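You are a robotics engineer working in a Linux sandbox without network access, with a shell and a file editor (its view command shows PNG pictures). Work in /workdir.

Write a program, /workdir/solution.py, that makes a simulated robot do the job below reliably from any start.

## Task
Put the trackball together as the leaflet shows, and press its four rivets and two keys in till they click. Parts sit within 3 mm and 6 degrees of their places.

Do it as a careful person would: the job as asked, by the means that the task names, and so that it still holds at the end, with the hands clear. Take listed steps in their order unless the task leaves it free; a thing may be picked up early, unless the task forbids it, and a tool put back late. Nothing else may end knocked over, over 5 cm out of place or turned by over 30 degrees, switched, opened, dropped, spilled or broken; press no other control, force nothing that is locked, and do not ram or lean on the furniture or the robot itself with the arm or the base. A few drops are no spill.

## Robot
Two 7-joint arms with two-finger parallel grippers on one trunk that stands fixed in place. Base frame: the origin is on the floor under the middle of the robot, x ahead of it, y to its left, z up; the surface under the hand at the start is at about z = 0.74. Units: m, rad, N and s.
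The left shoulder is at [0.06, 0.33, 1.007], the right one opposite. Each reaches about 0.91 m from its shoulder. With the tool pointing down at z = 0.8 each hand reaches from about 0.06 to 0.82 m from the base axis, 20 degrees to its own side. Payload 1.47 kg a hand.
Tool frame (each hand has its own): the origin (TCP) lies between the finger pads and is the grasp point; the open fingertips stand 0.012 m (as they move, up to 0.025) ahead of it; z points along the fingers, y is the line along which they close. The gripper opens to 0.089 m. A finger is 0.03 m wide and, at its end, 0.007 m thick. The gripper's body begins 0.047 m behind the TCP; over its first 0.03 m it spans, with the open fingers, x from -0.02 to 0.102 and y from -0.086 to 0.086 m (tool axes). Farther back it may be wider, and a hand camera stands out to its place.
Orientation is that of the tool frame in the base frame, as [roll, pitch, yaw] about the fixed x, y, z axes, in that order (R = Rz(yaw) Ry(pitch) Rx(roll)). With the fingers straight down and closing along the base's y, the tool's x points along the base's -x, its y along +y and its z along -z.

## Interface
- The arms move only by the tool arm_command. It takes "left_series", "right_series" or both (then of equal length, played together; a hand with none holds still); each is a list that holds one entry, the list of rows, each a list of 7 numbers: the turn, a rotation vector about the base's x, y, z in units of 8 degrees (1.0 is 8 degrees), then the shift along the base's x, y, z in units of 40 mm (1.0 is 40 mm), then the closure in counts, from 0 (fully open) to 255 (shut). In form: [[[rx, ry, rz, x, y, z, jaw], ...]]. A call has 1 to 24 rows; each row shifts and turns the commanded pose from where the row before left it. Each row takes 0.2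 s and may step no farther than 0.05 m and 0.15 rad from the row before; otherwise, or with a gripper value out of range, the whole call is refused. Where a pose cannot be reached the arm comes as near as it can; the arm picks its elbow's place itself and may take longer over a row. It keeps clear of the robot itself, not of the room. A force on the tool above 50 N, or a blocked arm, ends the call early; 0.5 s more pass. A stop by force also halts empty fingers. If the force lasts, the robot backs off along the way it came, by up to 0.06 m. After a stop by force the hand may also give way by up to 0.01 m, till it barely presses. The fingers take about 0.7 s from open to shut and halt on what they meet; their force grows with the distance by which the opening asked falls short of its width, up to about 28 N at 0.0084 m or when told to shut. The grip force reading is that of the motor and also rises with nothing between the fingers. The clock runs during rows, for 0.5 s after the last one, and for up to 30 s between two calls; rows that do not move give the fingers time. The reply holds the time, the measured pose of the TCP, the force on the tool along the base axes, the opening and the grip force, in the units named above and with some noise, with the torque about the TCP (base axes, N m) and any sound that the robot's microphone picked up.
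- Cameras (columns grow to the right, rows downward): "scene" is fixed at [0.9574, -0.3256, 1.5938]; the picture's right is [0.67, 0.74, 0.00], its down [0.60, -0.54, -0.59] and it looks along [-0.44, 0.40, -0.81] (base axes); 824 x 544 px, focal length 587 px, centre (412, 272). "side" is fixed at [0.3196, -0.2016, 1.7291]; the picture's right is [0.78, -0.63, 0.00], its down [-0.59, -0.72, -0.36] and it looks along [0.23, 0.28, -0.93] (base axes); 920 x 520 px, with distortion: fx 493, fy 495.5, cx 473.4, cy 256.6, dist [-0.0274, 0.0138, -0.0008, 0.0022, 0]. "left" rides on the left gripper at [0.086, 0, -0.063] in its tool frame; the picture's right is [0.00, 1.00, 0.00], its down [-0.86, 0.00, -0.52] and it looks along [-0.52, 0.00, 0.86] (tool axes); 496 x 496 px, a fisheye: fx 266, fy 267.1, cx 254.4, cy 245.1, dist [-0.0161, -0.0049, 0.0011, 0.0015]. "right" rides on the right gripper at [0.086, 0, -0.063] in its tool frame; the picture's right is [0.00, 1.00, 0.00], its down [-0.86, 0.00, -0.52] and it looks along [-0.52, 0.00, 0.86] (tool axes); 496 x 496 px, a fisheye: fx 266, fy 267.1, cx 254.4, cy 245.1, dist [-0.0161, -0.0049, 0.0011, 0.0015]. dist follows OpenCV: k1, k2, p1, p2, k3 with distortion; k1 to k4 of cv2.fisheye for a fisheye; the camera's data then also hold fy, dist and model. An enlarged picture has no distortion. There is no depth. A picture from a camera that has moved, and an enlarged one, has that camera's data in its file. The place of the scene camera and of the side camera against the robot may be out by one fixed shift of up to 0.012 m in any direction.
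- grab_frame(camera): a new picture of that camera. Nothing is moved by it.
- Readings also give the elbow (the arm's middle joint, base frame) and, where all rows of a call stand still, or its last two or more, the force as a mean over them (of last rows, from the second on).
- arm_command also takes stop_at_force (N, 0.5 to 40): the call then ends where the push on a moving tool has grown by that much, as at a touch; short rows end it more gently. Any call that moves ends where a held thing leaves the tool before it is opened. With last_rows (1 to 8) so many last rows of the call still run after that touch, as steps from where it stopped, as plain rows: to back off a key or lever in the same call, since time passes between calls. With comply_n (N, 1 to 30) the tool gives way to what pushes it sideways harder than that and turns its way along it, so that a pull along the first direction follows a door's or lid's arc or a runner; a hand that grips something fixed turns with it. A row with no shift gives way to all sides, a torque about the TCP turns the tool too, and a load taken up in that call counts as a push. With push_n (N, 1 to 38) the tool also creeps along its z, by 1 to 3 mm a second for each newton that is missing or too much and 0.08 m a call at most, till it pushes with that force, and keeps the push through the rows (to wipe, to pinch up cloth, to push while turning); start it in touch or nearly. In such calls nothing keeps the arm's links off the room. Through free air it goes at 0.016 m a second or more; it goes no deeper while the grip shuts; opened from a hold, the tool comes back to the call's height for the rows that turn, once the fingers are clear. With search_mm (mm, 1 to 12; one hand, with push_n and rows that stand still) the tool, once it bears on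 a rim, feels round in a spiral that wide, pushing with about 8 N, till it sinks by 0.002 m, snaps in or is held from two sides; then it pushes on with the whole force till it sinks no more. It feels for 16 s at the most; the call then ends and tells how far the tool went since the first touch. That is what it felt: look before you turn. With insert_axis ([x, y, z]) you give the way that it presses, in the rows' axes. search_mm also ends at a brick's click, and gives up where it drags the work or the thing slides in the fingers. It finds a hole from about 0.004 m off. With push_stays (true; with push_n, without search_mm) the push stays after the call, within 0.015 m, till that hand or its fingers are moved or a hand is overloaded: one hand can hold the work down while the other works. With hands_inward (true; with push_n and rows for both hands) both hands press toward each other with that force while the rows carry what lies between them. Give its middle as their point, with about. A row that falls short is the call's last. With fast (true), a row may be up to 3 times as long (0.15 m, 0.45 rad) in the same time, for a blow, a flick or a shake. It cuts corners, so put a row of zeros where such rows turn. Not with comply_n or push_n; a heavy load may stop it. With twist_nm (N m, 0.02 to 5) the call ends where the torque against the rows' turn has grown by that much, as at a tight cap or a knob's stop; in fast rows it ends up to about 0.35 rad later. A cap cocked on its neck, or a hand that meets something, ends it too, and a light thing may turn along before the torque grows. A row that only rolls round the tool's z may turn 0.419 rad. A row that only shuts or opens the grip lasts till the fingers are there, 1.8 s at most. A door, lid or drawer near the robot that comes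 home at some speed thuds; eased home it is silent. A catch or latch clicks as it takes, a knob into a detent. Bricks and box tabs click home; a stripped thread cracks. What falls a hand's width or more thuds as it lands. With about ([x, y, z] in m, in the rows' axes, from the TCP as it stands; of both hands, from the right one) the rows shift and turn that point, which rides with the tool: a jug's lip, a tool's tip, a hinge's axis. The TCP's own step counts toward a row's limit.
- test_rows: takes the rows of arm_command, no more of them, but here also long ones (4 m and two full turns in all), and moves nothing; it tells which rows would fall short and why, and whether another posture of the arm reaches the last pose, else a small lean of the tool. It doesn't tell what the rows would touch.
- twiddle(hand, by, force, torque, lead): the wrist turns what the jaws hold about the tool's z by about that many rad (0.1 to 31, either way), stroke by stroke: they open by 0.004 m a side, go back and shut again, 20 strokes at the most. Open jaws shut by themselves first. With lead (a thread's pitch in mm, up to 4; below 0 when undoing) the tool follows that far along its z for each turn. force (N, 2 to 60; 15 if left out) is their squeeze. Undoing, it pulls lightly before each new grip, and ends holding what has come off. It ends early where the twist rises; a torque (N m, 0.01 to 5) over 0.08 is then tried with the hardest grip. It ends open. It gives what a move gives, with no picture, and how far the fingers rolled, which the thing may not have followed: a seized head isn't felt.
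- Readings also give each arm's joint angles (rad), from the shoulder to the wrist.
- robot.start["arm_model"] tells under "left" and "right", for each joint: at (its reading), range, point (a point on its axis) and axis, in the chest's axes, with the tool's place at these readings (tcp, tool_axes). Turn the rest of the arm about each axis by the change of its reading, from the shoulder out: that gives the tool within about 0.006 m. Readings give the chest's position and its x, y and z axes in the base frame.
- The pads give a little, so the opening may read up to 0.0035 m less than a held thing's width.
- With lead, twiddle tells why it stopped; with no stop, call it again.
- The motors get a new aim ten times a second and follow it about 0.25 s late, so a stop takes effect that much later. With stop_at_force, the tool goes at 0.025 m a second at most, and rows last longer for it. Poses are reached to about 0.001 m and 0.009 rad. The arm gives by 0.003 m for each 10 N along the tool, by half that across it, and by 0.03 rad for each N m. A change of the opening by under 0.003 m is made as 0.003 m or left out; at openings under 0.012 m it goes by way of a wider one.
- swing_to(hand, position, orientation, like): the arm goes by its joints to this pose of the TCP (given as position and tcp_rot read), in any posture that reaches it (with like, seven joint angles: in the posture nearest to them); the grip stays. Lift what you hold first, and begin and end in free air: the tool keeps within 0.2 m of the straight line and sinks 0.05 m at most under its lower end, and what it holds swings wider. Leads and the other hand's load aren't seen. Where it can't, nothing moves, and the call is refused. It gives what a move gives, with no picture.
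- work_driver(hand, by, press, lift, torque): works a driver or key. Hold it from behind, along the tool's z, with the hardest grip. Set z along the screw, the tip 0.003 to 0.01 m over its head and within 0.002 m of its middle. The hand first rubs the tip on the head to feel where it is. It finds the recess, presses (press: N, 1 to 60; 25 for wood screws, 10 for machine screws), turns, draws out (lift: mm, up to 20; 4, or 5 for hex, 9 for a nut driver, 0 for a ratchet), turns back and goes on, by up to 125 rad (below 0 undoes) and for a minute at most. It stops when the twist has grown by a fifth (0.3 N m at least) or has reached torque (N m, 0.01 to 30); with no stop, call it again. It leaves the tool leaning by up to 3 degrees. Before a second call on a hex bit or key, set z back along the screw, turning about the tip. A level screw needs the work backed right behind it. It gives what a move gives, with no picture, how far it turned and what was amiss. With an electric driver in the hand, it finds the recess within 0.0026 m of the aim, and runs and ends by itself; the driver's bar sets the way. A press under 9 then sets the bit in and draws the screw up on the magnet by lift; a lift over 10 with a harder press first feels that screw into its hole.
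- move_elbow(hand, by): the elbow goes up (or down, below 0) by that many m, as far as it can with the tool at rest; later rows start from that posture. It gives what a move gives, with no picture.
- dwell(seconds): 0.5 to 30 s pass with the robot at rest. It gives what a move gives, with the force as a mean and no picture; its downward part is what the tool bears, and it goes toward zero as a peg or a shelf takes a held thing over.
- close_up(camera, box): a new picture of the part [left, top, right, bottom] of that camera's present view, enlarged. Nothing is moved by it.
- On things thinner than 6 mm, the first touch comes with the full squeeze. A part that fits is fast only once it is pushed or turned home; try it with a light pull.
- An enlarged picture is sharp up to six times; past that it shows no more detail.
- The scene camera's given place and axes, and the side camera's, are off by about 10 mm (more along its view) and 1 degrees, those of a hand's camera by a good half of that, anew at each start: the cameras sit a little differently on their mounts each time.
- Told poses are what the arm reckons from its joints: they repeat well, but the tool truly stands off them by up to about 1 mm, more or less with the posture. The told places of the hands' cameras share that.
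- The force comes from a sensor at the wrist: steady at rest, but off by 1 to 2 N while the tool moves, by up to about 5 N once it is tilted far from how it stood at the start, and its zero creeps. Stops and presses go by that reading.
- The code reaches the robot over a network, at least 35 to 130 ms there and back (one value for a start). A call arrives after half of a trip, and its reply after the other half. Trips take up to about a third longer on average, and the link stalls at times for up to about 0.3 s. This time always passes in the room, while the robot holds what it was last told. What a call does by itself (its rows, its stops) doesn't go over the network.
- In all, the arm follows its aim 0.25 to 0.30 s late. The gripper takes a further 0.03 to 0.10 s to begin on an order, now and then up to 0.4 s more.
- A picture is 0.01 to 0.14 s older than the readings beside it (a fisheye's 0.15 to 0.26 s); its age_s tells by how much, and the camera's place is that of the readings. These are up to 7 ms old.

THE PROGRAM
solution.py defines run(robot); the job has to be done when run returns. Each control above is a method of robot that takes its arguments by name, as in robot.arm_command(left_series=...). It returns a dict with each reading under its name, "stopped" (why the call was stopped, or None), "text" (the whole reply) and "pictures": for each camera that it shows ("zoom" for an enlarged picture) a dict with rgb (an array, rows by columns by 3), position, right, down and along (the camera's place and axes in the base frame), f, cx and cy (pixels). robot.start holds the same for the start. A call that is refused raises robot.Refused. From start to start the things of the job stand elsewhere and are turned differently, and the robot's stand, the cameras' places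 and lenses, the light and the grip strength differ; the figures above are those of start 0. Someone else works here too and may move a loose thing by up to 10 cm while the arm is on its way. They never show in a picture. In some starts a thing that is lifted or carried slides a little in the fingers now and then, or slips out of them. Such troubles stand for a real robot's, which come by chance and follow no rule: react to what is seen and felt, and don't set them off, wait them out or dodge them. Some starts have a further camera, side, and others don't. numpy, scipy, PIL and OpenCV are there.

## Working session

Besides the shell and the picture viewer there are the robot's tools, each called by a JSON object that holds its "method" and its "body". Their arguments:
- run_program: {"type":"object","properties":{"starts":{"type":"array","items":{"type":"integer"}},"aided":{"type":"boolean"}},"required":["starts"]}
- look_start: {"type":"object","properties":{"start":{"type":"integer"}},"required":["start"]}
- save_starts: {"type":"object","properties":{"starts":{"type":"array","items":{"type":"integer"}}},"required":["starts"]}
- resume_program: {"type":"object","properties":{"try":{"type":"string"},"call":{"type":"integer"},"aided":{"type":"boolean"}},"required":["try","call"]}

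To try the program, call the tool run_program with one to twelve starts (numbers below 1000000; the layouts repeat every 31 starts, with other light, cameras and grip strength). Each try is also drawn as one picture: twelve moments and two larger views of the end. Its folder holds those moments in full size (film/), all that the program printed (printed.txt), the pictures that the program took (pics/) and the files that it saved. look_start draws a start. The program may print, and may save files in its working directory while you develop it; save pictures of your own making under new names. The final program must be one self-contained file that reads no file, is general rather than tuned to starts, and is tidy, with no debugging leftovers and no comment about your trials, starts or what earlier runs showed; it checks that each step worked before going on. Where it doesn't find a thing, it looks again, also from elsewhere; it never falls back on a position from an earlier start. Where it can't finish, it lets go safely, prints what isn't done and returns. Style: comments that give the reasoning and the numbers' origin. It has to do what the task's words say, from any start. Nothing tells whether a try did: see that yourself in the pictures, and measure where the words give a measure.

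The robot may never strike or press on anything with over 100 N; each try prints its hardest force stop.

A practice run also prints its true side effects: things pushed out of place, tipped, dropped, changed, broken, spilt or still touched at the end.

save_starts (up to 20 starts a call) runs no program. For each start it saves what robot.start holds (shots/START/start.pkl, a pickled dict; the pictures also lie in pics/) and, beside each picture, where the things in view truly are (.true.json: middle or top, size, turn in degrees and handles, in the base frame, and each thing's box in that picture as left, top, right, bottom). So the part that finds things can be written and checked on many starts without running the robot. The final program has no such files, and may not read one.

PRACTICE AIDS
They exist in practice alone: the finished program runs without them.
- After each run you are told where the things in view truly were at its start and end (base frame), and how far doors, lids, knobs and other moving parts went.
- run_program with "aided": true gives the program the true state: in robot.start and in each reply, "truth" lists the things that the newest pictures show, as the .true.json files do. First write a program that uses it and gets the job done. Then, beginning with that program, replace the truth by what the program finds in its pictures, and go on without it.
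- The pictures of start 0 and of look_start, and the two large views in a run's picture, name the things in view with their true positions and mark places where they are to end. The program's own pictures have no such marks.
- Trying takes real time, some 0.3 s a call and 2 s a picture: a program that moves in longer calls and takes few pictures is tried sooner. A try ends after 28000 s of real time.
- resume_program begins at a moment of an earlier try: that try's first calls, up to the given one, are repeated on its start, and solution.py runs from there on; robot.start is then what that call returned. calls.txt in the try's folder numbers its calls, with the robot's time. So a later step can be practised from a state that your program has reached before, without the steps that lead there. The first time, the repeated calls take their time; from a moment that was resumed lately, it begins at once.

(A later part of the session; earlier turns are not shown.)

{"method": "run_program", "body": {"starts": [94,95,96,97,98,99,107,108,109,110,122,135]}}

```text
start 94: the program ran to its end; ended at 1319 s after 737 calls; force stops 0; side effects: none; picture: runs/039_start94/film.png
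truly, at the start (base frame, m): encoder roller middle [0.475, 0.231, 0.76], turned 77.0 degrees; encoder roller middle [0.773, 0.248, 0.75], turned 98.0 degrees; idler roller middle [0.557, 0.091, 0.758], turned -6.0 degrees; optical sensor middle [0.733, 0.032, 0.766], turned 12.0 degrees; optical sensor middle [0.738, -0.046, 0.766], turned -91.0 degrees; click switch middle [0.722, -0.007, 0.76], turned -18.0 degrees; click switch middle [0.551, 0.299, 0.76], turned -150.0 degrees; yellow ball middle [0.499, -0.075, 0.779], turned -82.0 degrees; trackball cover middle [0.667, -0.317, 0.766], turned -56.0 degrees; push rivet middle [0.58, -0.177, 0.757], turned -120.0 degrees; push rivet middle [0.602, -0.124, 0.757], turned -11.0 degrees; push rivet middle [0.509, -0.144, 0.757], turned 113.0 degrees; push rivet middle [0.521, -0.359, 0.745], turned 81.0 degrees; click key middle [0.664, -0.146, 0.76], turned -121.0 degrees; click key middle [0.504, -0.282, 0.76], turned 141.0 degrees; trackball housing middle [0.62, -0.01, 0.777], turned -90.0 degrees
truly, at the end (base frame, m): encoder roller middle [0.658, -0.017, 0.774], turned -90.0 degrees; encoder roller middle [0.625, 0.016, 0.774], turned -179.0 degrees; idler roller middle [0.607, -0.034, 0.774], turned -45.0 degrees; optical sensor middle [0.606, 0.031, 0.773], turned 0.0 degrees; optical sensor middle [0.673, -0.037, 0.773], turned -90.0 degrees; click switch middle [0.569, 0.02, 0.78], turned -90.0 degrees; click switch middle [0.569, -0.04, 0.78], turned 90.0 degrees; yellow ball middle [0.628, -0.014, 0.792], turned -6.0 degrees; trackball cover middle [0.621, -0.01, 0.79], turned -90.0 degrees; push rivet middle [0.559, 0.053, 0.804], turned 120.0 degrees; push rivet middle [0.681, 0.053, 0.804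], turned 85.0 degrees; push rivet middle [0.681, -0.073, 0.804], turned -76.0 degrees; push rivet middle [0.559, -0.073, 0.804], turned -124.0 degrees; click key middle [0.57, 0.02, 0.805], turned -90.0 degrees; click key middle [0.57, -0.04, 0.805], turned -90.0 degrees
Step 11, put in the rivet: the rivet is not where it was.
The trackball is together, and its rivets and keys have clicked.

start 95: the program ran to its end; ended at 1177 s after 719 calls; force stops 0; side effects: none; picture: runs/039_start95/film.png
truly, at the start (base frame, m): encoder roller middle [0.556, 0.131, 0.76], turned -137.0 degrees; encoder roller middle [0.622, 0.11, 0.761], turned 123.0 degrees; idler roller middle [0.474, 0.076, 0.748], turned 69.0 degrees; optical sensor middle [0.549, 0.22, 0.766], turned 97.0 degrees; optical sensor middle [0.551, 0.285, 0.766], turned -175.0 degrees; click switch middle [0.628, 0.249, 0.76], turned -36.0 degrees; click switch middle [0.506, -0.079, 0.76], turned 173.0 degrees; yellow ball middle [0.544, -0.01, 0.779], turned 176.0 degrees; trackball cover middle [0.717, -0.213, 0.766], turned 79.0 degrees; push rivet middle [0.608, -0.327, 0.757], turned 72.0 degrees; push rivet middle [0.529, -0.295, 0.757], turned 31.0 degrees; push rivet middle [0.636, -0.356, 0.746], turned 34.0 degrees; push rivet middle [0.566, -0.366, 0.746], turned 38.0 degrees; click key middle [0.529, -0.154, 0.76], turned -177.0 degrees; click key middle [0.535, -0.25, 0.76], turned -90.0 degrees; trackball kit board middle [0.645, -0.01, 0.752], turned -90.0 degrees
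truly, at the end (base frame, m): encoder roller middle [0.708, -0.017, 0.774], turned -90.0 degrees; encoder roller middle [0.675, 0.016, 0.774], turned -179.0 degrees; idler roller middle [0.657, -0.034, 0.774], turned -45.0 degrees; optical sensor middle [0.655, 0.031, 0.773], turned 0.0 degrees; optical sensor middle [0.723, -0.037, 0.773], turned -90.0 degrees; click switch middle [0.619, 0.02, 0.78], turned -90.0 degrees; click switch middle [0.619, -0.04, 0.78], turned -90.0 degrees; yellow ball middle [0.678, -0.014, 0.792], turned -35.0 degrees; trackball cover middle [0.671, -0.01, 0.79], turned -90.0 degrees; push rivet middle [0.731, -0.073, 0.804], turned -80.0 degrees; push rivet middle [0.731, 0.053, 0.804], turned -155.0 degrees; push rivet middle [0.609, -0.073, 0.804], turned -145.0 degrees; push rivet middle [0.609, 0.053, 0.804], turned 162.0 degrees; click key middle [0.62, 0.02, 0.805], turned -90.0 degrees; click key middle [0.62, -0.04, 0.805], turned -90.0 degrees
Step 13, put in the rivet: the rivet is not rightly in the fingers.
Step 15, put in the key: the key is not rightly in the fingers.
The trackball is together, and its rivets and keys have clicked.

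start 96: the program ran to its end; ended at 1342 s after 747 calls; force stops 0; side effects: none; picture: runs/039_start96/film.png
truly, at the start (base frame, m): encoder roller middle [0.462, 0.417, 0.755], turned -42.0 degrees; encoder roller middle [0.551, 0.351, 0.76], turned -161.0 degrees; idler roller middle [0.405, 0.073, 0.748], turned -47.0 degrees; optical sensor middle [0.454, 0.058, 0.766], turned -10.0 degrees; optical sensor middle [0.464, 0.322, 0.766], turned -133.0 degrees; click switch middle [0.576, 0.261, 0.76], turned -72.0 degrees; click switch middle [0.738, 0.285, 0.76], turned -140.0 degrees; yellow ball middle [0.496, 0.212, 0.779], turned -61.0 degrees; trackball cover middle [0.657, -0.166, 0.766], turned 67.0 degrees; push rivet middle [0.495, -0.022, 0.757], turned -54.0 degrees; push rivet middle [0.489, -0.182, 0.757], turned -61.0 degrees; push rivet middle [0.577, -0.028, 0.757], turned 53.0 degrees; push rivet middle [0.67, -0.009, 0.757], turned 74.0 degrees; click key middle [0.51, -0.13, 0.76], turned -126.0 degrees; click key middle [0.51, -0.244, 0.755], turned 134.0 degrees; duster middle [0.748, 0.535, 0.763], its own corners [[0.736, 0.623, 0.765], [0.73, 0.537, 0.745], [0.709, 0.479, 0.75], [0.828, 0.537, 0.746]], 19% lying open
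truly, at the end (base frame, m): encoder roller middle [0.625, 0.116, 0.774], turned -180.0 degrees; encoder roller middle [0.658, 0.082, 0.774], turned -90.0 degrees; idler roller middle [0.608, 0.065, 0.774], turned 135.0 degrees; optical sensor middle [0.605, 0.131, 0.773], turned 0.0 degrees; optical sensor middle [0.674, 0.063, 0.773], turned -90.0 degrees; click switch middle [0.569, 0.06, 0.78], turned -90.0 degrees; click switch middle [0.569, 0.121, 0.78], turned 90.0 degrees; yellow ball middle [0.628, 0.086, 0.792], turned -136.0 degrees; trackball cover middle [0.621, 0.09, 0.79], turned -90.0 degrees; push rivet middle [0.559, 0.027, 0.804], turned -162.0 degrees; push rivet middle [0.559, 0.153, 0.804], turned 139.0 degrees; push rivet middle [0.681, 0.027, 0.804], turned -80.0 degrees; push rivet middle [0.681, 0.153, 0.804], turned 65.0 degrees; click key middle [0.57, 0.12, 0.805], turned -90.0 degrees; click key middle [0.57, 0.06, 0.805], turned 90.0 degrees
Step 14, put in the key: the key would not go in as it was held.
The trackball is together, and its rivets and keys have clicked.

start 97: the program ran to its end; ended at 1384 s after 770 calls; force stops 0; side effects: none; picture: runs/039_start97/film.png
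truly, at the start (base frame, m): encoder roller middle [0.605, 0.323, 0.751], turned 114.0 degrees; encoder roller middle [0.654, 0.233, 0.76], turned 80.0 degrees; idler roller middle [0.632, 0.064, 0.76], turned 128.0 degrees; optical sensor middle [0.474, 0.094, 0.747], turned -130.0 degrees; optical sensor middle [0.768, 0.11, 0.766], turned -88.0 degrees; click switch middle [0.804, 0.144, 0.755], turned 143.0 degrees; click switch middle [0.821, 0.204, 0.75], turned 9.0 degrees; yellow ball middle [0.542, -0.092, 0.779], turned 88.0 degrees; trackball cover middle [0.695, -0.25, 0.766], turned -171.0 degrees; push rivet middle [0.594, -0.39, 0.751], turned -86.0 degrees; push rivet middle [0.541, -0.177, 0.757], turned -63.0 degrees; push rivet middle [0.567, -0.265, 0.757], turned -91.0 degrees; push rivet middle [0.702, -0.368, 0.757], turned -46.0 degrees; click key middle [0.535, -0.23, 0.76], turned -90.0 degrees; click key middle [0.647, -0.4, 0.753], turned -38.0 degrees; trackball kit board middle [0.645, -0.06, 0.752], turned -90.0 degrees
truly, at the end (base frame, m): encoder roller middle [0.708, -0.067, 0.774], turned -90.0 degrees; encoder roller middle [0.675, -0.034, 0.774], turned -180.0 degrees; idler roller middle [0.657, -0.084, 0.774], turned 135.0 degrees; optical sensor middle [0.655, -0.019, 0.773], turned 0.0 degrees; optical sensor middle [0.724, -0.086, 0.773], turned -91.0 degrees; click switch middle [0.619, -0.03, 0.78], turned 90.0 degrees; click switch middle [0.619, -0.089, 0.78], turned -90.0 degrees; yellow ball middle [0.678, -0.064, 0.792], turned -119.0 degrees; trackball cover middle [0.67, -0.059, 0.79], turned -90.0 degrees; push rivet middle [0.609, 0.003, 0.804], turned 110.0 degrees; push rivet middle [0.731, 0.003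, 0.804], turned -150.0 degrees; push rivet middle [0.609, -0.123, 0.804], turned -161.0 degrees; push rivet middle [0.731, -0.123, 0.804], turned -80.0 degrees; click key middle [0.619, -0.089, 0.805], turned -90.0 degrees; click key middle [0.619, -0.029, 0.805], turned -90.0 degrees
Step 15, put in the key: the key is not where it was.
The trackball is together, and its rivets and keys have clicked.

start 98: the program ran to its end; ended at 1587 s after 1220 calls; force stops 0; side effects: none; picture: runs/039_start98/film.png
truly, at the start (base frame, m): encoder roller middle [0.604, 0.141, 0.76], turned 108.0 degrees; encoder roller middle [0.542, 0.187, 0.755], turned 7.0 degrees; idler roller middle [0.571, 0.302, 0.758], turned -79.0 degrees; optical sensor middle [0.602, 0.027, 0.766], turned -33.0 degrees; optical sensor middle [0.858, 0.286, 0.756], turned 59.0 degrees; click switch middle [0.607, 0.218, 0.76], turned 170.0 degrees; click switch middle [0.835, 0.202, 0.76], turned 9.0 degrees; yellow ball middle [0.721, 0.317, 0.779], turned -67.0 degrees; trackball cover middle [0.75, -0.165, 0.766], turned -90.0 degrees; push rivet middle [0.589, -0.109, 0.757], turned -8.0 degrees; push rivet middle [0.64, -0.071, 0.757], turned -152.0 degrees; push rivet middle [0.606, -0.189, 0.757], turned -54.0 degrees; push rivet middle [0.604, -0.051, 0.757], turned 178.0 degrees; click key middle [0.742, -0.301, 0.753], turned 14.0 degrees; click key middle [0.586, -0.304, 0.753], turned 17.0 degrees; trackball kit board middle [0.695, 0.04, 0.752], turned -90.0 degrees
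truly, at the end (base frame, m): encoder roller middle [0.759, 0.064, 0.774], turned -80.0 degrees; encoder roller middle [0.721, 0.09, 0.774], turned -170.0 degrees; idler roller middle [0.713, 0.037, 0.774], turned 146.0 degrees; optical sensor middle [0.778, 0.047, 0.773], turned -80.0 degrees; optical sensor middle [0.699, 0.102, 0.773], turned 10.0 degrees; click switch middle [0.677, 0.026, 0.78], turned 100.0 degrees; click switch middle [0.666, 0.085, 0.78], turned -80.0 degrees; yellow ball middle [0.729, 0.061, 0.792], turned 119.0 degrees; trackball cover middle [0.734, -0.069, 0.782], turned -115.0 degrees; push rivet middle [0.589, -0.11, 0.757], turned -85.0 degrees; push rivet middle [0.641, -0.072, 0.757], turned -76.0 degrees; push rivet middle [0.605, -0.189, 0.757], turned -143.0 degrees; push rivet middle [0.603, -0.051, 0.757], turned -102.0 degrees; click key middle [0.742, -0.301, 0.753], turned 14.0 degrees; click key middle [0.586, -0.304, 0.753], turned 17.0 degrees
Step 7, put in the switch: not in its place: switch.
Step 9, put in the cover: the cover is not rightly in the fingers.
Step 9, put in the cover: the right arm did not get there (stopped (right hand): the held thing left the tool;
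Step 9, put in the cover: no cover is to be seen.
Step 9, put in the cover: no cover is to be seen.
Step 9, put in the cover: no cover is to be seen.
Step 9, put in the cover: no cover is to be seen.
Step 9, put in the cover: no cover is to be seen.
Step 9, put in the cover: no cover is to be seen.
Step 9, put in the cover: no cover is to be seen.
Step 9, put in the cover: no cover is to be seen.
Step 9, put in the cover: no cover is to be seen.
Step 9, put in the cover: no cover is to be seen.
Not done: put in the cover (step 9); put in the rivet (step 10); put in the rivet (step 11); put in the rivet

start 99: the program ran to its end; ended at 1220 s after 729 calls; force stops 0; side effects: none; picture: runs/039_start99/film.png
truly, at the start (base frame, m): encoder roller middle [0.901, 0.2, 0.751], turned 80.0 degrees; encoder roller middle [0.564, 0.446, 0.751], turned 69.0 degrees; idler roller middle [0.556, -0.005, 0.758], turned -73.0 degrees; optical sensor middle [0.616, 0.186, 0.766], turned 52.0 degrees; optical sensor middle [0.559, 0.241, 0.766], turned -20.0 degrees; click switch middle [0.825, 0.262, 0.76], turned -9.0 degrees; click switch middle [0.58, 0.042, 0.76], turned 109.0 degrees; yellow ball middle [0.694, 0.197, 0.779], turned 164.0 degrees; trackball cover middle [0.768, -0.206, 0.766], turned 103.0 degrees; push rivet middle [0.64, -0.099, 0.761], turned -90.0 degrees; push rivet middle [0.623, -0.271, 0.757], turned -100.0 degrees; push rivet middle [0.621, -0.064, 0.757], turned -83.0 degrees; push rivet middle [0.583, -0.304, 0.746], turned -95.0 degrees; click key middle [0.599, -0.193, 0.76], turned -158.0 degrees; click key middle [0.643, -0.314, 0.75], turned -15.0 degrees; trackball kit board middle [0.695, 0.04, 0.752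], turned -90.0 degrees
truly, at the end (base frame, m): encoder roller middle [0.724, 0.065, 0.774], turned -180.0 degrees; encoder roller middle [0.758, 0.032, 0.774], turned -90.0 degrees; idler roller middle [0.708, 0.015, 0.774], turned 135.0 degrees; optical sensor middle [0.705, 0.081, 0.773], turned 0.0 degrees; optical sensor middle [0.774, 0.013, 0.773], turned -90.0 degrees; click switch middle [0.67, 0.07, 0.78], turned -90.0 degrees; click switch middle [0.669, 0.011, 0.78], turned 90.0 degrees; yellow ball middle [0.728, 0.036, 0.792], turned -46.0 degrees; trackball cover middle [0.721, 0.04, 0.79], turned -90.0 degrees; push rivet middle [0.659, -0.023, 0.804], turned -78.0 degrees; push rivet middle [0.781, -0.023, 0.804], turned -122.0 degrees; push rivet middle [0.781, 0.103, 0.804], turned -164.0 degrees; push rivet middle [0.659, 0.103, 0.804], turned 169.0 degrees; click key middle [0.67, 0.01, 0.805], turned 90.0 degrees; click key middle [0.67, 0.07, 0.805], turned 90.0 degrees
Step 9, put in the cover: the cover is not where it was.
Step 14, put in the key: the key is not rightly in the fingers.
The trackball is together, and its rivets and keys have clicked.

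start 107: the program ran to its end; ended at 1414 s after 768 calls; force stops 0; side effects: none; picture: runs/039_start107/film.png
truly, at the start (base frame, m): encoder roller middle [0.699, 0.076, 0.755], turned -179.0 degrees; encoder roller middle [0.7, 0.206, 0.756], turned 19.0 degrees; idler roller middle [0.443, 0.142, 0.758], turned -64.0 degrees; optical sensor middle [0.681, 0.327, 0.766], turned -29.0 degrees; optical sensor middle [0.397, 0.126, 0.766], turned -47.0 degrees; click switch middle [0.379, 0.282, 0.746], turned -89.0 degrees; click switch middle [0.426, 0.012, 0.76], turned 66.0 degrees; yellow ball middle [0.566, 0.216, 0.779], turned -179.0 degrees; trackball cover middle [0.605, -0.079, 0.766], turned -173.0 degrees; push rivet middle [0.466, -0.117, 0.757], turned 103.0 degrees; push rivet middle [0.452, -0.261, 0.745], turned 127.0 degrees; push rivet middle [0.453, -0.215, 0.757], turned -87.0 degrees; push rivet middle [0.443, -0.043, 0.757], turned -50.0 degrees; click key middle [0.481, -0.018, 0.76], turned -86.0 degrees; click key middle [0.436, -0.167, 0.76], turned 15.0 degrees; trackball housing middle [0.57, 0.09, 0.777], turned -90.0 degrees
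truly, at the end (base frame, m): encoder roller middle [0.575, 0.116, 0.774], turned -180.0 degrees; encoder roller middle [0.607, 0.083, 0.774], turned -91.0 degrees; idler roller middle [0.557, 0.066, 0.774], turned 135.0 degrees; optical sensor middle [0.556, 0.131, 0.773], turned 1.0 degrees; optical sensor middle [0.623, 0.064, 0.773], turned -90.0 degrees; click switch middle [0.519, 0.12, 0.78], turned 90.0 degrees; click switch middle [0.52, 0.06, 0.78], turned 90.0 degrees; yellow ball middle [0.578, 0.086, 0.792], turned 106.0 degrees; trackball cover middle [0.571, 0.09, 0.79], turned -90.0 degrees; push rivet middle [0.509, 0.153, 0.804], turned 146.0 degrees; push rivet middle [0.509, 0.027, 0.804], turned -96.0 degrees; push rivet middle [0.631, 0.027, 0.804], turned -56.0 degrees; push rivet middle [0.631, 0.153, 0.804], turned -173.0 degrees; click key middle [0.52, 0.06, 0.805], turned -90.0 degrees; click key middle [0.52, 0.12, 0.805], turned -90.0 degrees
The trackball is together, and its rivets and keys have clicked.

start 108: the program ran to its end; ended at 1427 s after 771 calls; force stops 0; side effects: none; picture: runs/039_start108/film.png
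truly, at the start (base frame, m): encoder roller middle [0.484, 0.174, 0.76], turned -145.0 degrees; encoder roller middle [0.488, 0.247, 0.76], turned 46.0 degrees; idler roller middle [0.726, 0.296, 0.758], turned 31.0 degrees; optical sensor middle [0.65, 0.376, 0.751], turned 78.0 degrees; optical sensor middle [0.499, 0.041, 0.766], turned 131.0 degrees; click switch middle [0.431, 0.257, 0.75], turned 97.0 degrees; click switch middle [0.741, 0.034, 0.76], turned 10.0 degrees; yellow ball middle [0.624, 0.226, 0.779], turned -176.0 degrees; trackball cover middle [0.683, -0.187, 0.766], turned -173.0 degrees; push rivet middle [0.558, -0.081, 0.757], turned -19.0 degrees; push rivet middle [0.567, -0.112, 0.757], turned -22.0 degrees; push rivet middle [0.578, -0.308, 0.745], turned -33.0 degrees; push rivet middle [0.557, -0.266, 0.757], turned 15.0 degrees; click key middle [0.49, -0.074, 0.76], turned 82.0 degrees; click key middle [0.566, -0.229, 0.76], turned 0.0 degrees; trackball kit board middle [0.595, 0.04, 0.752], turned -90.0 degrees
truly, at the end (base frame, m): encoder roller middle [0.625, 0.066, 0.774], turned -179.0 degrees; encoder roller middle [0.658, 0.033, 0.774], turned -90.0 degrees; idler roller middle [0.607, 0.016, 0.774], turned 135.0 degrees; optical sensor middle [0.605, 0.081, 0.773], turned 0.0 degrees; optical sensor middle [0.673, 0.013, 0.773], turned -90.0 degrees; click switch middle [0.569, 0.07, 0.78], turned -90.0 degrees; click switch middle [0.57, 0.011, 0.78], turned -90.0 degrees; yellow ball middle [0.628, 0.036, 0.792], turned -71.0 degrees; trackball cover middle [0.621, 0.04, 0.79], turned -90.0 degrees; push rivet middle [0.681, -0.023, 0.804], turned -78.0 degrees; push rivet middle [0.681, 0.103, 0.804], turned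 64.0 degrees; push rivet middle [0.559, -0.023, 0.804], turned -147.0 degrees; push rivet middle [0.559, 0.103, 0.804], turned 123.0 degrees; click key middle [0.57, 0.01, 0.805], turned 90.0 degrees; click key middle [0.57, 0.07, 0.805], turned -90.0 degrees
The trackball is together, and its rivets and keys have clicked.

start 109: the program ran to its end; ended at 1222 s after 711 calls; force stops 0; side effects: none; picture: runs/039_start109/film.png
truly, at the start (base frame, m): encoder roller middle [0.451, 0.322, 0.76], turned -94.0 degrees; encoder roller middle [0.618, 0.187, 0.76], turned 73.0 degrees; idler roller middle [0.416, 0.301, 0.758], turned -101.0 degrees; optical sensor middle [0.51, 0.231, 0.766], turned -29.0 degrees; optical sensor middle [0.544, 0.312, 0.766], turned -124.0 degrees; click switch middle [0.673, 0.29, 0.76], turned 138.0 degrees; click switch middle [0.407, 0.222, 0.76], turned 41.0 degrees; yellow ball middle [0.367, 0.002, 0.769], turned -89.0 degrees; trackball cover middle [0.616, -0.183, 0.766], turned 80.0 degrees; push rivet middle [0.479, -0.268, 0.757], turned 37.0 degrees; push rivet middle [0.642, -0.064, 0.757], turned 15.0 degrees; push rivet middle [0.566, -0.072, 0.757], turned -13.0 degrees; push rivet middle [0.499, -0.317, 0.746], turned 37.0 degrees; click key middle [0.445, -0.12, 0.76], turned 16.0 degrees; click key middle [0.455, -0.193, 0.76], turned -90.0 degrees; trackball housing middle [0.57, 0.04, 0.777], turned -90.0 degrees
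truly, at the end (base frame, m): encoder roller middle [0.608, 0.032, 0.774], turned -90.0 degrees; encoder roller middle [0.574, 0.065, 0.774], turned -179.0 degrees; idler roller middle [0.557, 0.015, 0.774], turned 135.0 degrees; optical sensor middle [0.555, 0.081, 0.773], turned 0.0 degrees; optical sensor middle [0.623, 0.012, 0.773], turned -91.0 degrees; click switch middle [0.52, 0.07, 0.78], turned 89.0 degrees; click switch middle [0.519, 0.01, 0.78], turned -90.0 degrees; yellow ball middle [0.578, 0.036, 0.792], turned -134.0 degrees; trackball cover middle [0.57, 0.039, 0.79], turned -90.0 degrees; push rivet middle [0.631, -0.023, 0.804], turned -84.0 degrees; push rivet middle [0.509, 0.103, 0.804], turned 145.0 degrees; push rivet middle [0.631, 0.103, 0.804], turned 71.0 degrees; push rivet middle [0.509, -0.023, 0.804], turned -125.0 degrees; click key middle [0.519, 0.009, 0.805], turned 90.0 degrees; click key middle [0.519, 0.069, 0.805], turned 90.0 degrees
Step 6, put in the switch: the switch is not rightly in the fingers.
The trackball is together, and its rivets and keys have clicked.

start 110: the program ran to its end; ended at 1574 s after 831 calls; force stops 0; side effects: none; picture: runs/039_start110/film.png
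truly, at the start (base frame, m): encoder roller middle [0.646, 0.044, 0.763], turned 29.0 degrees; encoder roller middle [0.787, 0.026, 0.76], turned -79.0 degrees; idler roller middle [0.508, -0.023, 0.758], turned 115.0 degrees; optical sensor middle [0.482, 0.107, 0.756], turned -46.0 degrees; optical sensor middle [0.827, -0.031, 0.747], turned 104.0 degrees; click switch middle [0.609, 0.221, 0.754], turned -65.0 degrees; click switch middle [0.786, 0.121, 0.76], turned 114.0 degrees; yellow ball middle [0.511, -0.197, 0.779], turned 94.0 degrees; trackball cover middle [0.7, -0.315, 0.766], turned -90.0 degrees; push rivet middle [0.588, -0.209, 0.757], turned 82.0 degrees; push rivet middle [0.605, -0.454, 0.746], turned 8.0 degrees; push rivet middle [0.572, -0.501, 0.747], turned 113.0 degrees; push rivet middle [0.686, -0.437, 0.751], turned -169.0 degrees; click key middle [0.535, -0.28, 0.76], turned -90.0 degrees; click key middle [0.561, -0.372, 0.76], turned -153.0 degrees; trackball kit board middle [0.645, -0.11, 0.752], turned -90.0 degrees
truly, at the end (base frame, m): encoder roller middle [0.708, -0.117, 0.774], turned -90.0 degrees; encoder roller middle [0.675, -0.084, 0.774], turned 180.0 degrees; idler roller middle [0.658, -0.135, 0.774], turned -45.0 degrees; optical sensor middle [0.724, -0.137, 0.773], turned -90.0 degrees; optical sensor middle [0.655, -0.068, 0.773], turned 1.0 degrees; click switch middle [0.619, -0.08, 0.78], turned 90.0 degrees; click switch middle [0.619, -0.14, 0.78], turned 91.0 degrees; yellow ball middle [0.678, -0.114, 0.792], turned 63.0 degrees; trackball cover middle [0.671, -0.11, 0.79], turned -90.0 degrees; push rivet middle [0.731, -0.047, 0.804], turned 137.0 degrees; push rivet middle [0.609, -0.173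, 0.804], turned -163.0 degrees; push rivet middle [0.731, -0.173, 0.804], turned 146.0 degrees; push rivet middle [0.609, -0.047, 0.804], turned -180.0 degrees; click key middle [0.62, -0.14, 0.805], turned -90.0 degrees; click key middle [0.62, -0.08, 0.805], turned -90.0 degrees
Step 7, put in the switch: the switch is not where it was.
Step 11, put in the rivet: the right arm did not get there (stopped (right hand): the held thing left the tool
The trackball is together, and its rivets and keys have clicked.

start 122: the program ran to its end; ended at 1494 s after 883 calls; force stops 0; side effects: none; picture: runs/039_start122/film.png
truly, at the start (base frame, m): encoder roller middle [0.849, 0.119, 0.755], turned -151.0 degrees; encoder roller middle [0.775, 0.25, 0.76], turned -16.0 degrees; idler roller middle [0.851, -0.024, 0.753], turned -46.0 degrees; optical sensor middle [0.601, 0.278, 0.756], turned 176.0 degrees; optical sensor middle [0.755, 0.201, 0.766], turned 136.0 degrees; click switch middle [0.633, 0.169, 0.76], turned 20.0 degrees; click switch middle [0.613, 0.078, 0.76], turned 61.0 degrees; yellow ball middle [0.591, -0.027, 0.779], turned 51.0 degrees; trackball cover middle [0.741, -0.299, 0.766], turned 92.0 degrees; push rivet middle [0.586, -0.401, 0.746], turned 9.0 degrees; push rivet middle [0.608, -0.188, 0.757], turned 105.0 degrees; push rivet middle [0.673, -0.174, 0.757], turned 5.0 degrees; push rivet middle [0.659, -0.406, 0.745], turned 116.0 degrees; click key middle [0.585, -0.23, 0.76], turned -90.0 degrees; click key middle [0.689, -0.418, 0.75], turned 55.0 degrees; trackball kit board middle [0.695, -0.06, 0.752], turned -90.0 degrees
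truly, at the end (base frame, m): encoder roller middle [0.725, -0.034, 0.774], turned -180.0 degrees; encoder roller middle [0.758, -0.067, 0.774], turned -90.0 degrees; idler roller middle [0.708, -0.085, 0.774], turned -45.0 degrees; optical sensor middle [0.773, -0.087, 0.773], turned -90.0 degrees; optical sensor middle [0.706, -0.018, 0.773], turned 0.0 degrees; click switch middle [0.67, -0.03, 0.78], turned -90.0 degrees; click switch middle [0.669, -0.09, 0.78], turned 90.0 degrees; yellow ball middle [0.729, -0.064, 0.792], turned -158.0 degrees; trackball cover middle [0.721, -0.06, 0.79], turned -90.0 degrees; push rivet middle [0.66, 0.003, 0.804], turned 170.0 degrees; push rivet middle [0.782, -0.123, 0.804], turned -145.0 degrees; push rivet middle [0.782, 0.003, 0.804], turned 133.0 degrees; push rivet middle [0.66, -0.123, 0.804], turned -78.0 degrees; click key middle [0.67, -0.09, 0.805], turned -90.0 degrees; click key middle [0.67, -0.03, 0.805], turned 90.0 degrees
Step 3, put in the idler: the idler is not where it was.
Step 13, put in the rivet: not in its place: rivet.
Step 13, put in the rivet: not in its place: rivet.
The trackball is together, and its rivets and keys have clicked.

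start 135: the program ran to its end; ended at 1270 s after 734 calls; force stops 0; side effects: none; picture: runs/039_start135/film.png
truly, at the start (base frame, m): encoder roller middle [0.808, 0.22, 0.751], turned -16.0 degrees; encoder roller middle [0.519, 0.27, 0.755], turned -42.0 degrees; idler roller middle [0.612, 0.213, 0.758], turned 94.0 degrees; optical sensor middle [0.477, 0.063, 0.766], turned 2.0 degrees; optical sensor middle [0.465, 0.126, 0.766], turned -85.0 degrees; click switch middle [0.582, 0.25, 0.76], turned 112.0 degrees; click switch middle [0.756, 0.263, 0.75], turned -52.0 degrees; yellow ball middle [0.56, 0.132, 0.779], turned 3.0 degrees; trackball cover middle [0.65, -0.265, 0.766], turned -90.0 degrees; push rivet middle [0.532, -0.175, 0.757], turned -92.0 degrees; push rivet middle [0.693, -0.168, 0.757], turned -112.0 degrees; push rivet middle [0.48, -0.38, 0.757], turned -26.0 degrees; push rivet middle [0.493, -0.147, 0.757], turned -98.0 degrees; click key middle [0.591, -0.387, 0.757], turned -37.0 degrees; click key middle [0.478, -0.212, 0.76], turned 36.0 degrees; trackball housing middle [0.62, -0.06, 0.777], turned -90.0 degrees
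truly, at the end (base frame, m): encoder roller middle [0.624, -0.034, 0.774], turned -180.0 degrees; encoder roller middle [0.658, -0.067, 0.774], turned -90.0 degrees; idler roller middle [0.607, -0.085, 0.774], turned 135.0 degrees; optical sensor middle [0.673, -0.086, 0.773], turned -90.0 degrees; optical sensor middle [0.605, -0.019, 0.773], turned 1.0 degrees; click switch middle [0.57, -0.089, 0.78], turned 90.0 degrees; click switch middle [0.57, -0.03, 0.78], turned -90.0 degrees; yellow ball middle [0.628, -0.064, 0.792], turned 109.0 degrees; trackball cover middle [0.621, -0.06, 0.79], turned -90.0 degrees; push rivet middle [0.559, 0.003, 0.804], turned 139.0 degrees; push rivet middle [0.681, 0.003, 0.804], turned 63.0 degrees; push rivet middle [0.559, -0.123, 0.804], turned -123.0 degrees; push rivet middle [0.681, -0.123, 0.804], turned -85.0 degrees; click key middle [0.57, -0.03, 0.805], turned 90.0 degrees; click key middle [0.57, -0.09, 0.805], turned 90.0 degrees
Step 2, put in the encoder: the encoder is not rightly in the fingers.
Step 9, put in the cover: the cover cannot be made out in the fingers.
The trackball is together, and its rivets and keys have clicked.
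```

```bash
cd /workdir; grep -n "" runs/039_start98/log.txt | sed -n 28,100p | cut -c1-200
```

```text
28:  held [-0.1, -1.2, -0.1, 0.0, -0.2, -0.3] 0.86 pic 13
29:  register [0.6, 0.4, 0.0, 0.0]
30:  feel True 3 drop 0.0 lean 30 | 0.0,-1.3,5.3~ 0.5,1.0,0.8~ 0.4,0.8,-0.2~
31:  audit 0:0.72/0.5,0.0,1 1:0.73/0.3,0.2,1 2:0.74/0.5,-0.3,1 3:0.69/0.6,-0.2,1 4:0.68/0.7,-0.3,2 base [0.1, 0.3, 0.0] pic 14
32:== 5 switch 0 t 344 call 235 cpu 89 MB 506
33:  took switch [-113.0, 178.0, 10.2] left 12 gap 11.8 lean 0 cost 1.7 match 0.85 of 0.67 off [0.6, 0.2, -0.0] pic 15 
34:  held [0.4, 1.6, 0.4, -0.2, 0.1, 0.1] 0.59 pic 16
35:  register [0.3, 0.0, 0.0, -0.0]
36:  feel True 5 drop 0.0 lean 0 | -0.2,-0.9,5.4 0.4,0.4,5.2~ -0.4,0.6,5.4 0.9,-0.0,2.9~ 0.5,-0.1,-0.6~
37:  audit 0:0.72/0.5,0.0,1 1:0.73/0.3,0.2,1 2:0.74/0.5,-0.2,1 3:0.67/0.5,-0.2,1 4:0.69/0.8,-0.3,2 5:0.72/0.5,0.2,2 base [0.2, 0.3, 0.1] pic 17
38:== 6 switch 0 t 398 call 270 cpu 98 MB 506
39:  took switch [115.0, 162.0, 10.4] left 12 gap 11.8 lean 31 cost 3.1 match 0.8 of 0.62 off [-0.2, 0.6, 0.0] pic 18 
40:  held [-0.3, -0.4, -0.3, -0.2, 1.5, 0.2] 0.67 pic 19
41:  register [0.2, 0.4, -0.1, -0.1]
42:  feel True 24 drop 0.0 lean 32 | -0.3,0.1,5.5 0.6,-0.9,6.7 1.2,0.6,5.4~ -0.1,0.1,5.4 .. -0.1,-0.3,2.7 !-0.2,-0.1,2.5~ -0.3,-0.4,2.9 -0.7,-0.0,2.1~
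43:  audit 0:0.72/0.5,-0.0,1 1:0.74/0.3,0.2,1 2:0.74/0.5,-0.3,1 3:0.69/0.6,-0.1,1 4:0.69/0.8,-0.3,2 5:0.72/0.5,0.2,2 6:0.72/0.8,3.3,17 base [0.1, 0.1, 0.1] pic 20
44:Step 7, put in the switch: not in its place: switch.
45:  stock 4 gone ['rivet', 'rivet'] new riv[-117,-92,7]0.73/91 riv[-79,-112,7]0.67/89
46:== 6 switch 1 t 503 call 338 cpu 106 MB 506
47:  took switch [-51.2, 30.7, 33.3] left 12 gap 11.8 lean 17 cost 2.2 match 0.85 of 0.72 off [0.3, 0.3, 0.0] pic 21 
48:  held [-0.5, 0.0, 0.1, -0.3, 0.7, 0.3] 0.81 pic 22
49:  register [0.2, 0.2, -0.1, -0.0]
50:  feel True 2 drop 0.0 lean 1 | 0.4,-0.5,3.5~ 0.4,-0.1,0.5~
51:  audit 0:0.72/0.5,-0.1,1 1:0.74/0.3,0.2,1 2:0.74/0.5,-0.2,1 3:0.69/0.5,-0.1,1 4:0.68/0.8,-0.3,2 5:0.72/0.6,0.2,2 6:0.72/0.4,0.5,1 base [0.1, 0.2, 0.1] pic 23
52:== 7 ball 0 t 546 call 367 cpu 112 MB 506
53:  took ball [1.0, 277.1, 28.3] left 57.0 gap 57.0 lean 15 cost 3.6 match 0.84 of 0.7 off [0.2, 0.1, 0.1] pic 24 
54:  held [0.6, 0.8, -0.8, -0.0, -0.0, 0.0] 0.8 pic 25
55:  register [0.3, 0.3, -0.1, 0.0]
56:  feel True 2 drop 0.0 lean 15 | 0.4,0.2,3.3~ 0.5,0.1,0.4~
57:  audit 0:0.71/0.5,-0.0,1 1:0.65/0.4,-0.1,0 2:0.67/0.4,-0.7,0 3:0.69/0.6,-0.1,1 4:0.69/0.7,-0.2,2 5:0.70/0.5,0.2,2 6:0.72/0.3,0.6,1 7:0.84/0.1,-0.7,0 base [0.0, 0.3, 0.0] pic 26
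58:== 8 cover 0 t 601 call 400 cpu 119 MB 506
59:  took cover [30.0, -205.2, 16.9] right 29.8 gap 0.0 lean 20 cost 2.8 match 0.9 of 0.87 off [-0.6, -0.3, -0.1] pic 27 the cover is not rightly in the fingers
60:Step 9, put in the cover: the cover is not rightly in the fingers.
61:  stock 4 gone ['rivet', 'rivet'] new cov[56,-157,17]0.82/0 riv[-116,-231,7]0.79/89 riv[-131,-151,7]0.78/90
62:== 8 cover 1 t 648 call 424 cpu 125 MB 506
63:  took cover [56.4, -157.4, 16.5] right 29.8 gap 29.2 lean 20 cost 2.9 match 0.9 of 0.82 off [0.2, 0.5, 0.4] pic 28 
64:Step 9, put in the cover: the right arm did not get there (stopped (right hand): the held thing left the tool; the commanded pose is now the measured one).
65:  stock 4 gone ['rivet'] new riv[60,8,15]0.64/47
66:  stock 8 gone [] new 
67:== 8 cover 2 t 759 call 517 cpu 164 MB 506
68:Step 9, put in the cover: no cover is to be seen.
69:  stock 4 gone [] new 
70:  stock 8 gone ['rivet'] new riv[-79,-112,7]0.61/90
71:== 8 cover 3 t 859 call 595 cpu 210 MB 506
72:Step 9, put in the cover: no cover is to be seen.
73:  stock 4 gone ['rivet'] new riv[-79,-112,7]0.54/88
74:  stock 8 gone [] new 
75:== 8 cover 4 t 943 call 673 cpu 232 MB 506
76:Step 9, put in the cover: no cover is to be seen.
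77:  stock 4 gone [] new 
78:  stock 8 gone ['rivet'] new riv[-115,-230,7]0.78/90
79:== 8 cover 5 t 1022 call 751 cpu 253 MB 506
80:Step 9, put in the cover: no cover is to be seen.
81:  stock 4 gone ['rivet'] new riv[60,7,15]0.64/42
82:  stock 8 gone ['rivet'] new riv[-79,-112,7]0.60/89
83:== 8 cover 6 t 1116 call 829 cpu 287 MB 506
84:Step 9, put in the cover: no cover is to be seen.
85:  stock 4 gone ['rivet'] new riv[-20,53,21]0.60/24
86:  stock 8 gone ['rivet'] new riv[-79,-112,7]0.62/90
87:== 8 cover 7 t 1207 call 907 cpu 319 MB 506
88:Step 9, put in the cover: no cover is to be seen.
89:  stock 4 gone [] new 
90:  stock 8 gone [] new 
91:== 8 cover 8 t 1292 call 985 cpu 341 MB 506
92:Step 9, put in the cover: no cover is to be seen.
93:  stock 4 gone ['rivet'] new riv[-79,-112,8]0.52/88
94:  stock 8 gone [] new 
95:== 8 cover 9 t 1375 call 1063 cpu 363 MB 506
96:Step 9, put in the cover: no cover is to be seen.
97:  stock 4 gone [] new 
98:  stock 8 gone [] new 
99:== 8 cover 10 t 1457 call 1141 cpu 386 MB 506
100:Step 9, put in the cover: no cover is to be seen.
```

View /workdir/runs/039_start98/steps1.jpg

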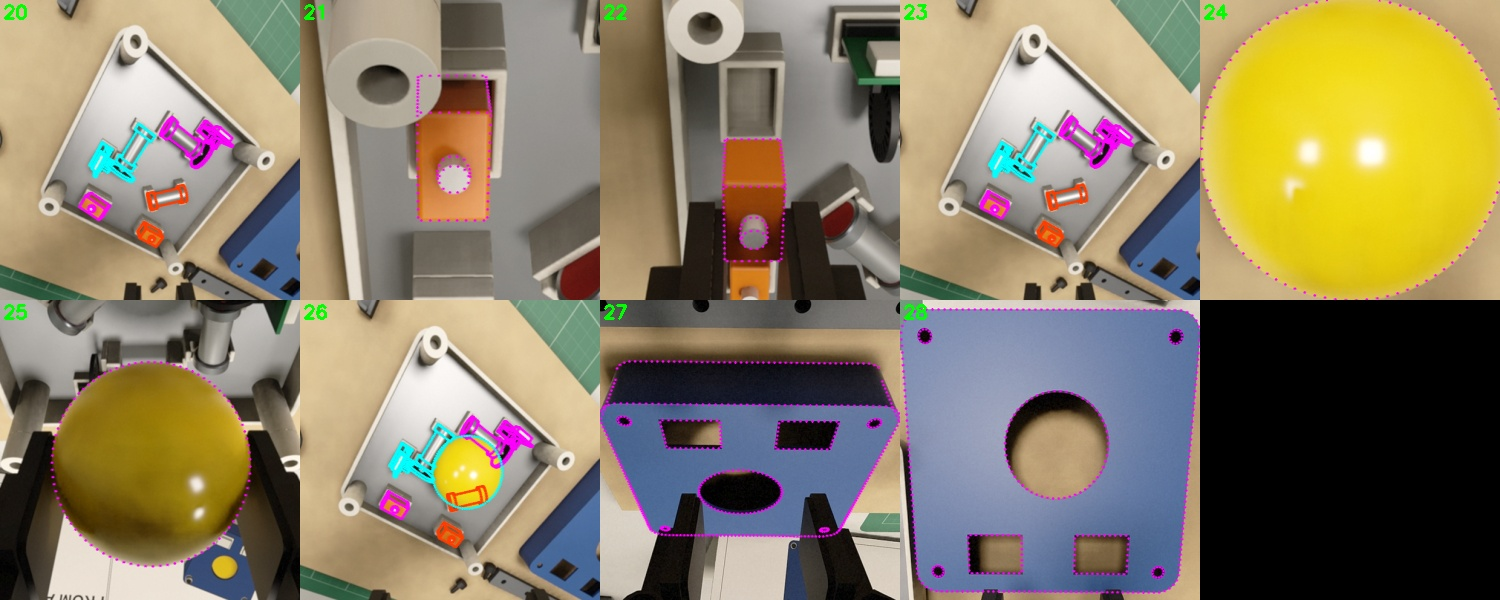

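```bash
cd /workdir && cat src/b_solid.py; ls runs/039_start98/film; sed -n 422,440p runs/039_start98/calls.txt | tr '\n' ';'; python3 - <<'EOF'
import cv2,glob
fs=sorted(glob.glob('runs/039_start98/film/*')); im=cv2.imread(fs[-1]); print(fs[-1],im.shape)
im=cv2.imread('runs/039_start98/film.png'); print(im.shape); h=im.shape[0]; cv2.imwrite('v/m.png',im[int(h*0.55):])
EOF
```

```text
class Solid:
    """Prisms that make up one thing, with sample points on its edges (every `step` mm) and faces.
    Rounded edges are seen `inset` mm inside both their faces."""

    def __init__(self, prisms, step=2.0, inset=0.0):
        self.prisms, self.step, self.inset = prisms, step, inset
        self.bodies = []
        for prism in prisms:
            if prism.hole:
                self.bodies[-1][1].append(prism)
            else:
                self.bodies.append((prism, []))
        self.frames = np.array([b.T for b, _ in self.bodies])
        self.halves = np.array([b.half for b, _ in self.bodies])
        self.rounds = np.array([b.round for b, _ in self.bodies])
        self.colours = np.array([COLOURS.index(b.colour) for b, _ in self.bodies])
        self.hulls = [apply(b.T, np.vstack([b.corners() + up * b.half[2] for up in (Z, -Z)])) for b, _ in self.bodies]
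        self.hull = np.vstack(self.hulls)
        self.radius = norm(self.hull, axis=1).max()
        self.sample_edges()
        self.sample_faces()

    def distance(self, points):
        result = np.full(points.shape[:-1], np.inf)
        for body, holes in self.bodies:
            d = body.distance(points)
            for hole in holes:
                d = np.maximum(d, -hole.distance(points))
            result = np.minimum(result, d)
        return result

    def sample_edges(self):
        """Each edge point has the normals of the two faces that meet there, and its body's number."""
        rows, self.barrels = [np.zeros((0, 10))], []
        for k, (body, holes) in enumerate(self.bodies):
            for prism in [body] + holes:
                rim, out = prism.rim(self.step)
                count = max(int(round(2 * prism.half[2] / self.step)), 1)
                heights = ((np.arange(count) + 0.5) / count * 2 - 1)[:, None] * prism.half[2] * Z
                found = [(rim + up * prism.half[2], -out if prism.hole else out, up)
                         for name, up in (("t", Z), ("b", -Z)) if name in prism.edges]
                if "s" in prism.edges and prism.r == 0:
                    found += [(heights + prism.half * (a, b, 0), a * X, b * Y) for a in (-1, 1) for b in (-1, 1)]
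                elif "s" in prism.edges:
                    self.barrels.append((k, heights))
                for p, n1, n2 in found:
                    R, zero = prism.T[:3, :3].T, np.zeros_like(p)
                    rows.append(np.c_[apply(prism.T, p), (zero + n1) @ R, (zero + n2) @ R, zero[:, 0] + k])
        self.edge = np.vstack(rows)
        self.edge[:, :3] -= self.inset * (self.edge[:, 3:6] + self.edge[:, 6:9])

    def sample_faces(self):
        rows = []
        for k, (body, _) in enumerate(self.bodies):
            cells = [((np.arange(n) + 0.5) / n * 2 - 1) * h
                     for h, n in zip(body.half, np.maximum(np.round(1.4 * body.half / self.step), 1))]
            rim, out = body.rim(1.4 * self.step)
            flat = np.array([(a, b, 0) for a in cells[0] for b in cells[1]])
            found = [(rim + h * Z, out) for h in cells[2]]
            found += [(flat + up * body.half[2], 0 * flat + up) for up in (Z, -Z)]
            for p, n in found:
                rows.append(np.c_[apply(body.T, p), n @ body.T[:3, :3].T, np.full(len(p), k)])
        rows = np.vstack(rows)
        keep = (self.distance(rows[:, :3] + 0.3 * rows[:, 3:6]) > 0.1) & (self.distance(rows[:, :3]) < 0.05)
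        self.face = rows[keep]

    def blocks(self, eye, points, own=None, grow=0.0):
        """Whether the lines of sight from the eye to the points pass through a body other than their own."""
        R = self.frames[:, :3, :3]
        start = np.einsum("ki,kij->kj", eye - self.frames[:, :3, 3], R)[:, None]
        ray = (points - eye) @ R + 1e-9
        half = self.halves[:, None] + grow
        a, b = (-half - start) / ray, (half - start) / ray
        enter, leave = np.minimum(a, b).max(2), np.maximum(a, b).min(2)
        if self.rounds.any():
            s, d, r = start[self.rounds, :, :2], ray[self.rounds, :, :2], half[self.rounds, :, 0]
            dd, sd = (d * d).sum(2), (s * d).sum(2)
            root = np.sqrt(np.maximum(sd * sd - dd * ((s * s).sum(2) - r * r), 0))
            enter[self.rounds] = np.maximum(enter[self.rounds], (-sd - root) / dd)
            leave[self.rounds] = np.minimum(leave[self.rounds], (-sd + root) / dd)
        hit = (enter < leave) & (leave > 0) & (enter < 1 - 0.05 / norm(points - eye, axis=1))
        if own is not None:
            hit[own, np.arange(len(points))] = False
        return hit.any(0)

    def outline(self, eye):
        """The edge points seen from the eye, and the directions across the edges there."""
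        p, n1, n2, own = self.edge[:, :3], self.edge[:, 3:6], self.edge[:, 6:9], self.edge[:, 9]
        sight = unit(eye - p)
        c1, c2 = (n1 * sight).sum(1), (n2 * sight).sum(1)
        across = unit(np.cross(np.cross(n1, n2), sight))
        across *= np.sign((across * (n1 + n2)).sum(1) + 1e-9)[:, None]
        # A face seen edge-on would give two edges in one place; its far edge is left out.
        rows = [np.c_[p, across, own][np.maximum(c1, c2) > 0.06]]
        for k, heights in self.barrels:
            body = self.bodies[k][0]
            local = (eye - body.T[:3, 3]) @ body.T[:3, :3]
            far = np.hypot(local[0], local[1])
            if far > 1.5 * body.r:
                for a in np.arctan2(local[1], local[0]) + np.array([-1, 1]) * np.arccos(body.r / far):
                    n = np.array([np.cos(a), np.sin(a), 0])
                    p = heights + np.sign(n) * (body.half - body.r) + n * body.r
                    rows.append(np.c_[apply(body.T, p), np.tile(np.r_[body.T[:3, :3] @ n, k], (len(p), 1))])
        rows = np.vstack(rows)
        seen = ~self.blocks(eye, rows[:, :3], rows[:, 6].astype(int), -0.02)
        return rows[seen, :3], rows[seen, 3:6]

    def surface(self, eye):
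        """The face points seen from the eye, with their colours and the share of the view that each takes."""
        p, n, own = self.face[:, :3], self.face[:, 3:6], self.face[:, 6].astype(int)
        facing = (n * unit(eye - p)).sum(1)
        p, own, facing = p[facing > 0.15], own[facing > 0.15], facing[facing > 0.15]
        seen = ~self.blocks(eye, p, own, -0.02)
        return p[seen], self.colours[own[seen]], facing[seen]


class Sphere:
    """A ball, with the same means as a Solid."""

    def __init__(self, radius, colour):
        self.radius, self.colours = radius, np.array([COLOURS.index(colour)])
        self.T, self.half, self.bodies = np.eye(4), np.full(3, radius), [(self, [])]
        self.face = np.c_[radius * spread(400), spread(400)]
        self.hull = self.face[:, :3]
        self.hulls = [self.hull]

    def distance(self, points):
        return norm(points, axis=-1) - self.radius

    def blocks(self, eye, points):
        ray = points - eye
        nearest = eye + ray * np.clip(-(ray @ eye) / (ray * ray).sum(1), 0, 1)[:, None]
        return norm(nearest, axis=1) < self.radius

    def outline(self, eye):
        first = unit(np.cross(eye, [0.36, 0.48, 0.8]))
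        around, rise = np.linspace(0, 2 * np.pi, 90, endpoint=False)[:, None], self.radius / norm(eye)
        out = (first * np.cos(around) + np.cross(unit(eye), first) * np.sin(around)) * np.sqrt(1 - rise ** 2) + rise * unit(eye)
        return self.radius * out, out

    def surface(self, eye):
        facing = self.face[:, 3:] @ unit(eye)
        return self.face[facing > 0.3, :3], np.repeat(self.colours, (facing > 0.3).sum()), facing[facing > 0.3]
00_0s.png
01_43s.png
02_125s.png
03_181s.png
04_254s.png
05_354s.png
06_545s.png
07_751s.png
08_934s.png
09_1102s.png
10_1359s.png
11_1587s.png
422 646.7 s swing_to;423 648.1 s dwell;424 648.1 s close_up;425 656.0 s swing_to;426 657.4 s arm_command;427 660.6 s arm_command;428 661.7 s dwell;429 661.8 s close_up;430 662.7 s arm_command;431 665.3 s arm_command;432 666.3 s arm_command;433 667.7 s arm_command;434 669.0 s arm_command;435 669.9 s swing_to;436 671.2 s swing_to;437 672.4 s arm_command;438 673.6 s arm_command;439 674.7 s arm_command;440 676.1 s swing_to;runs/039_start98/film/11_1587s.png (400, 640, 3)
(1000, 1280, 3)
```

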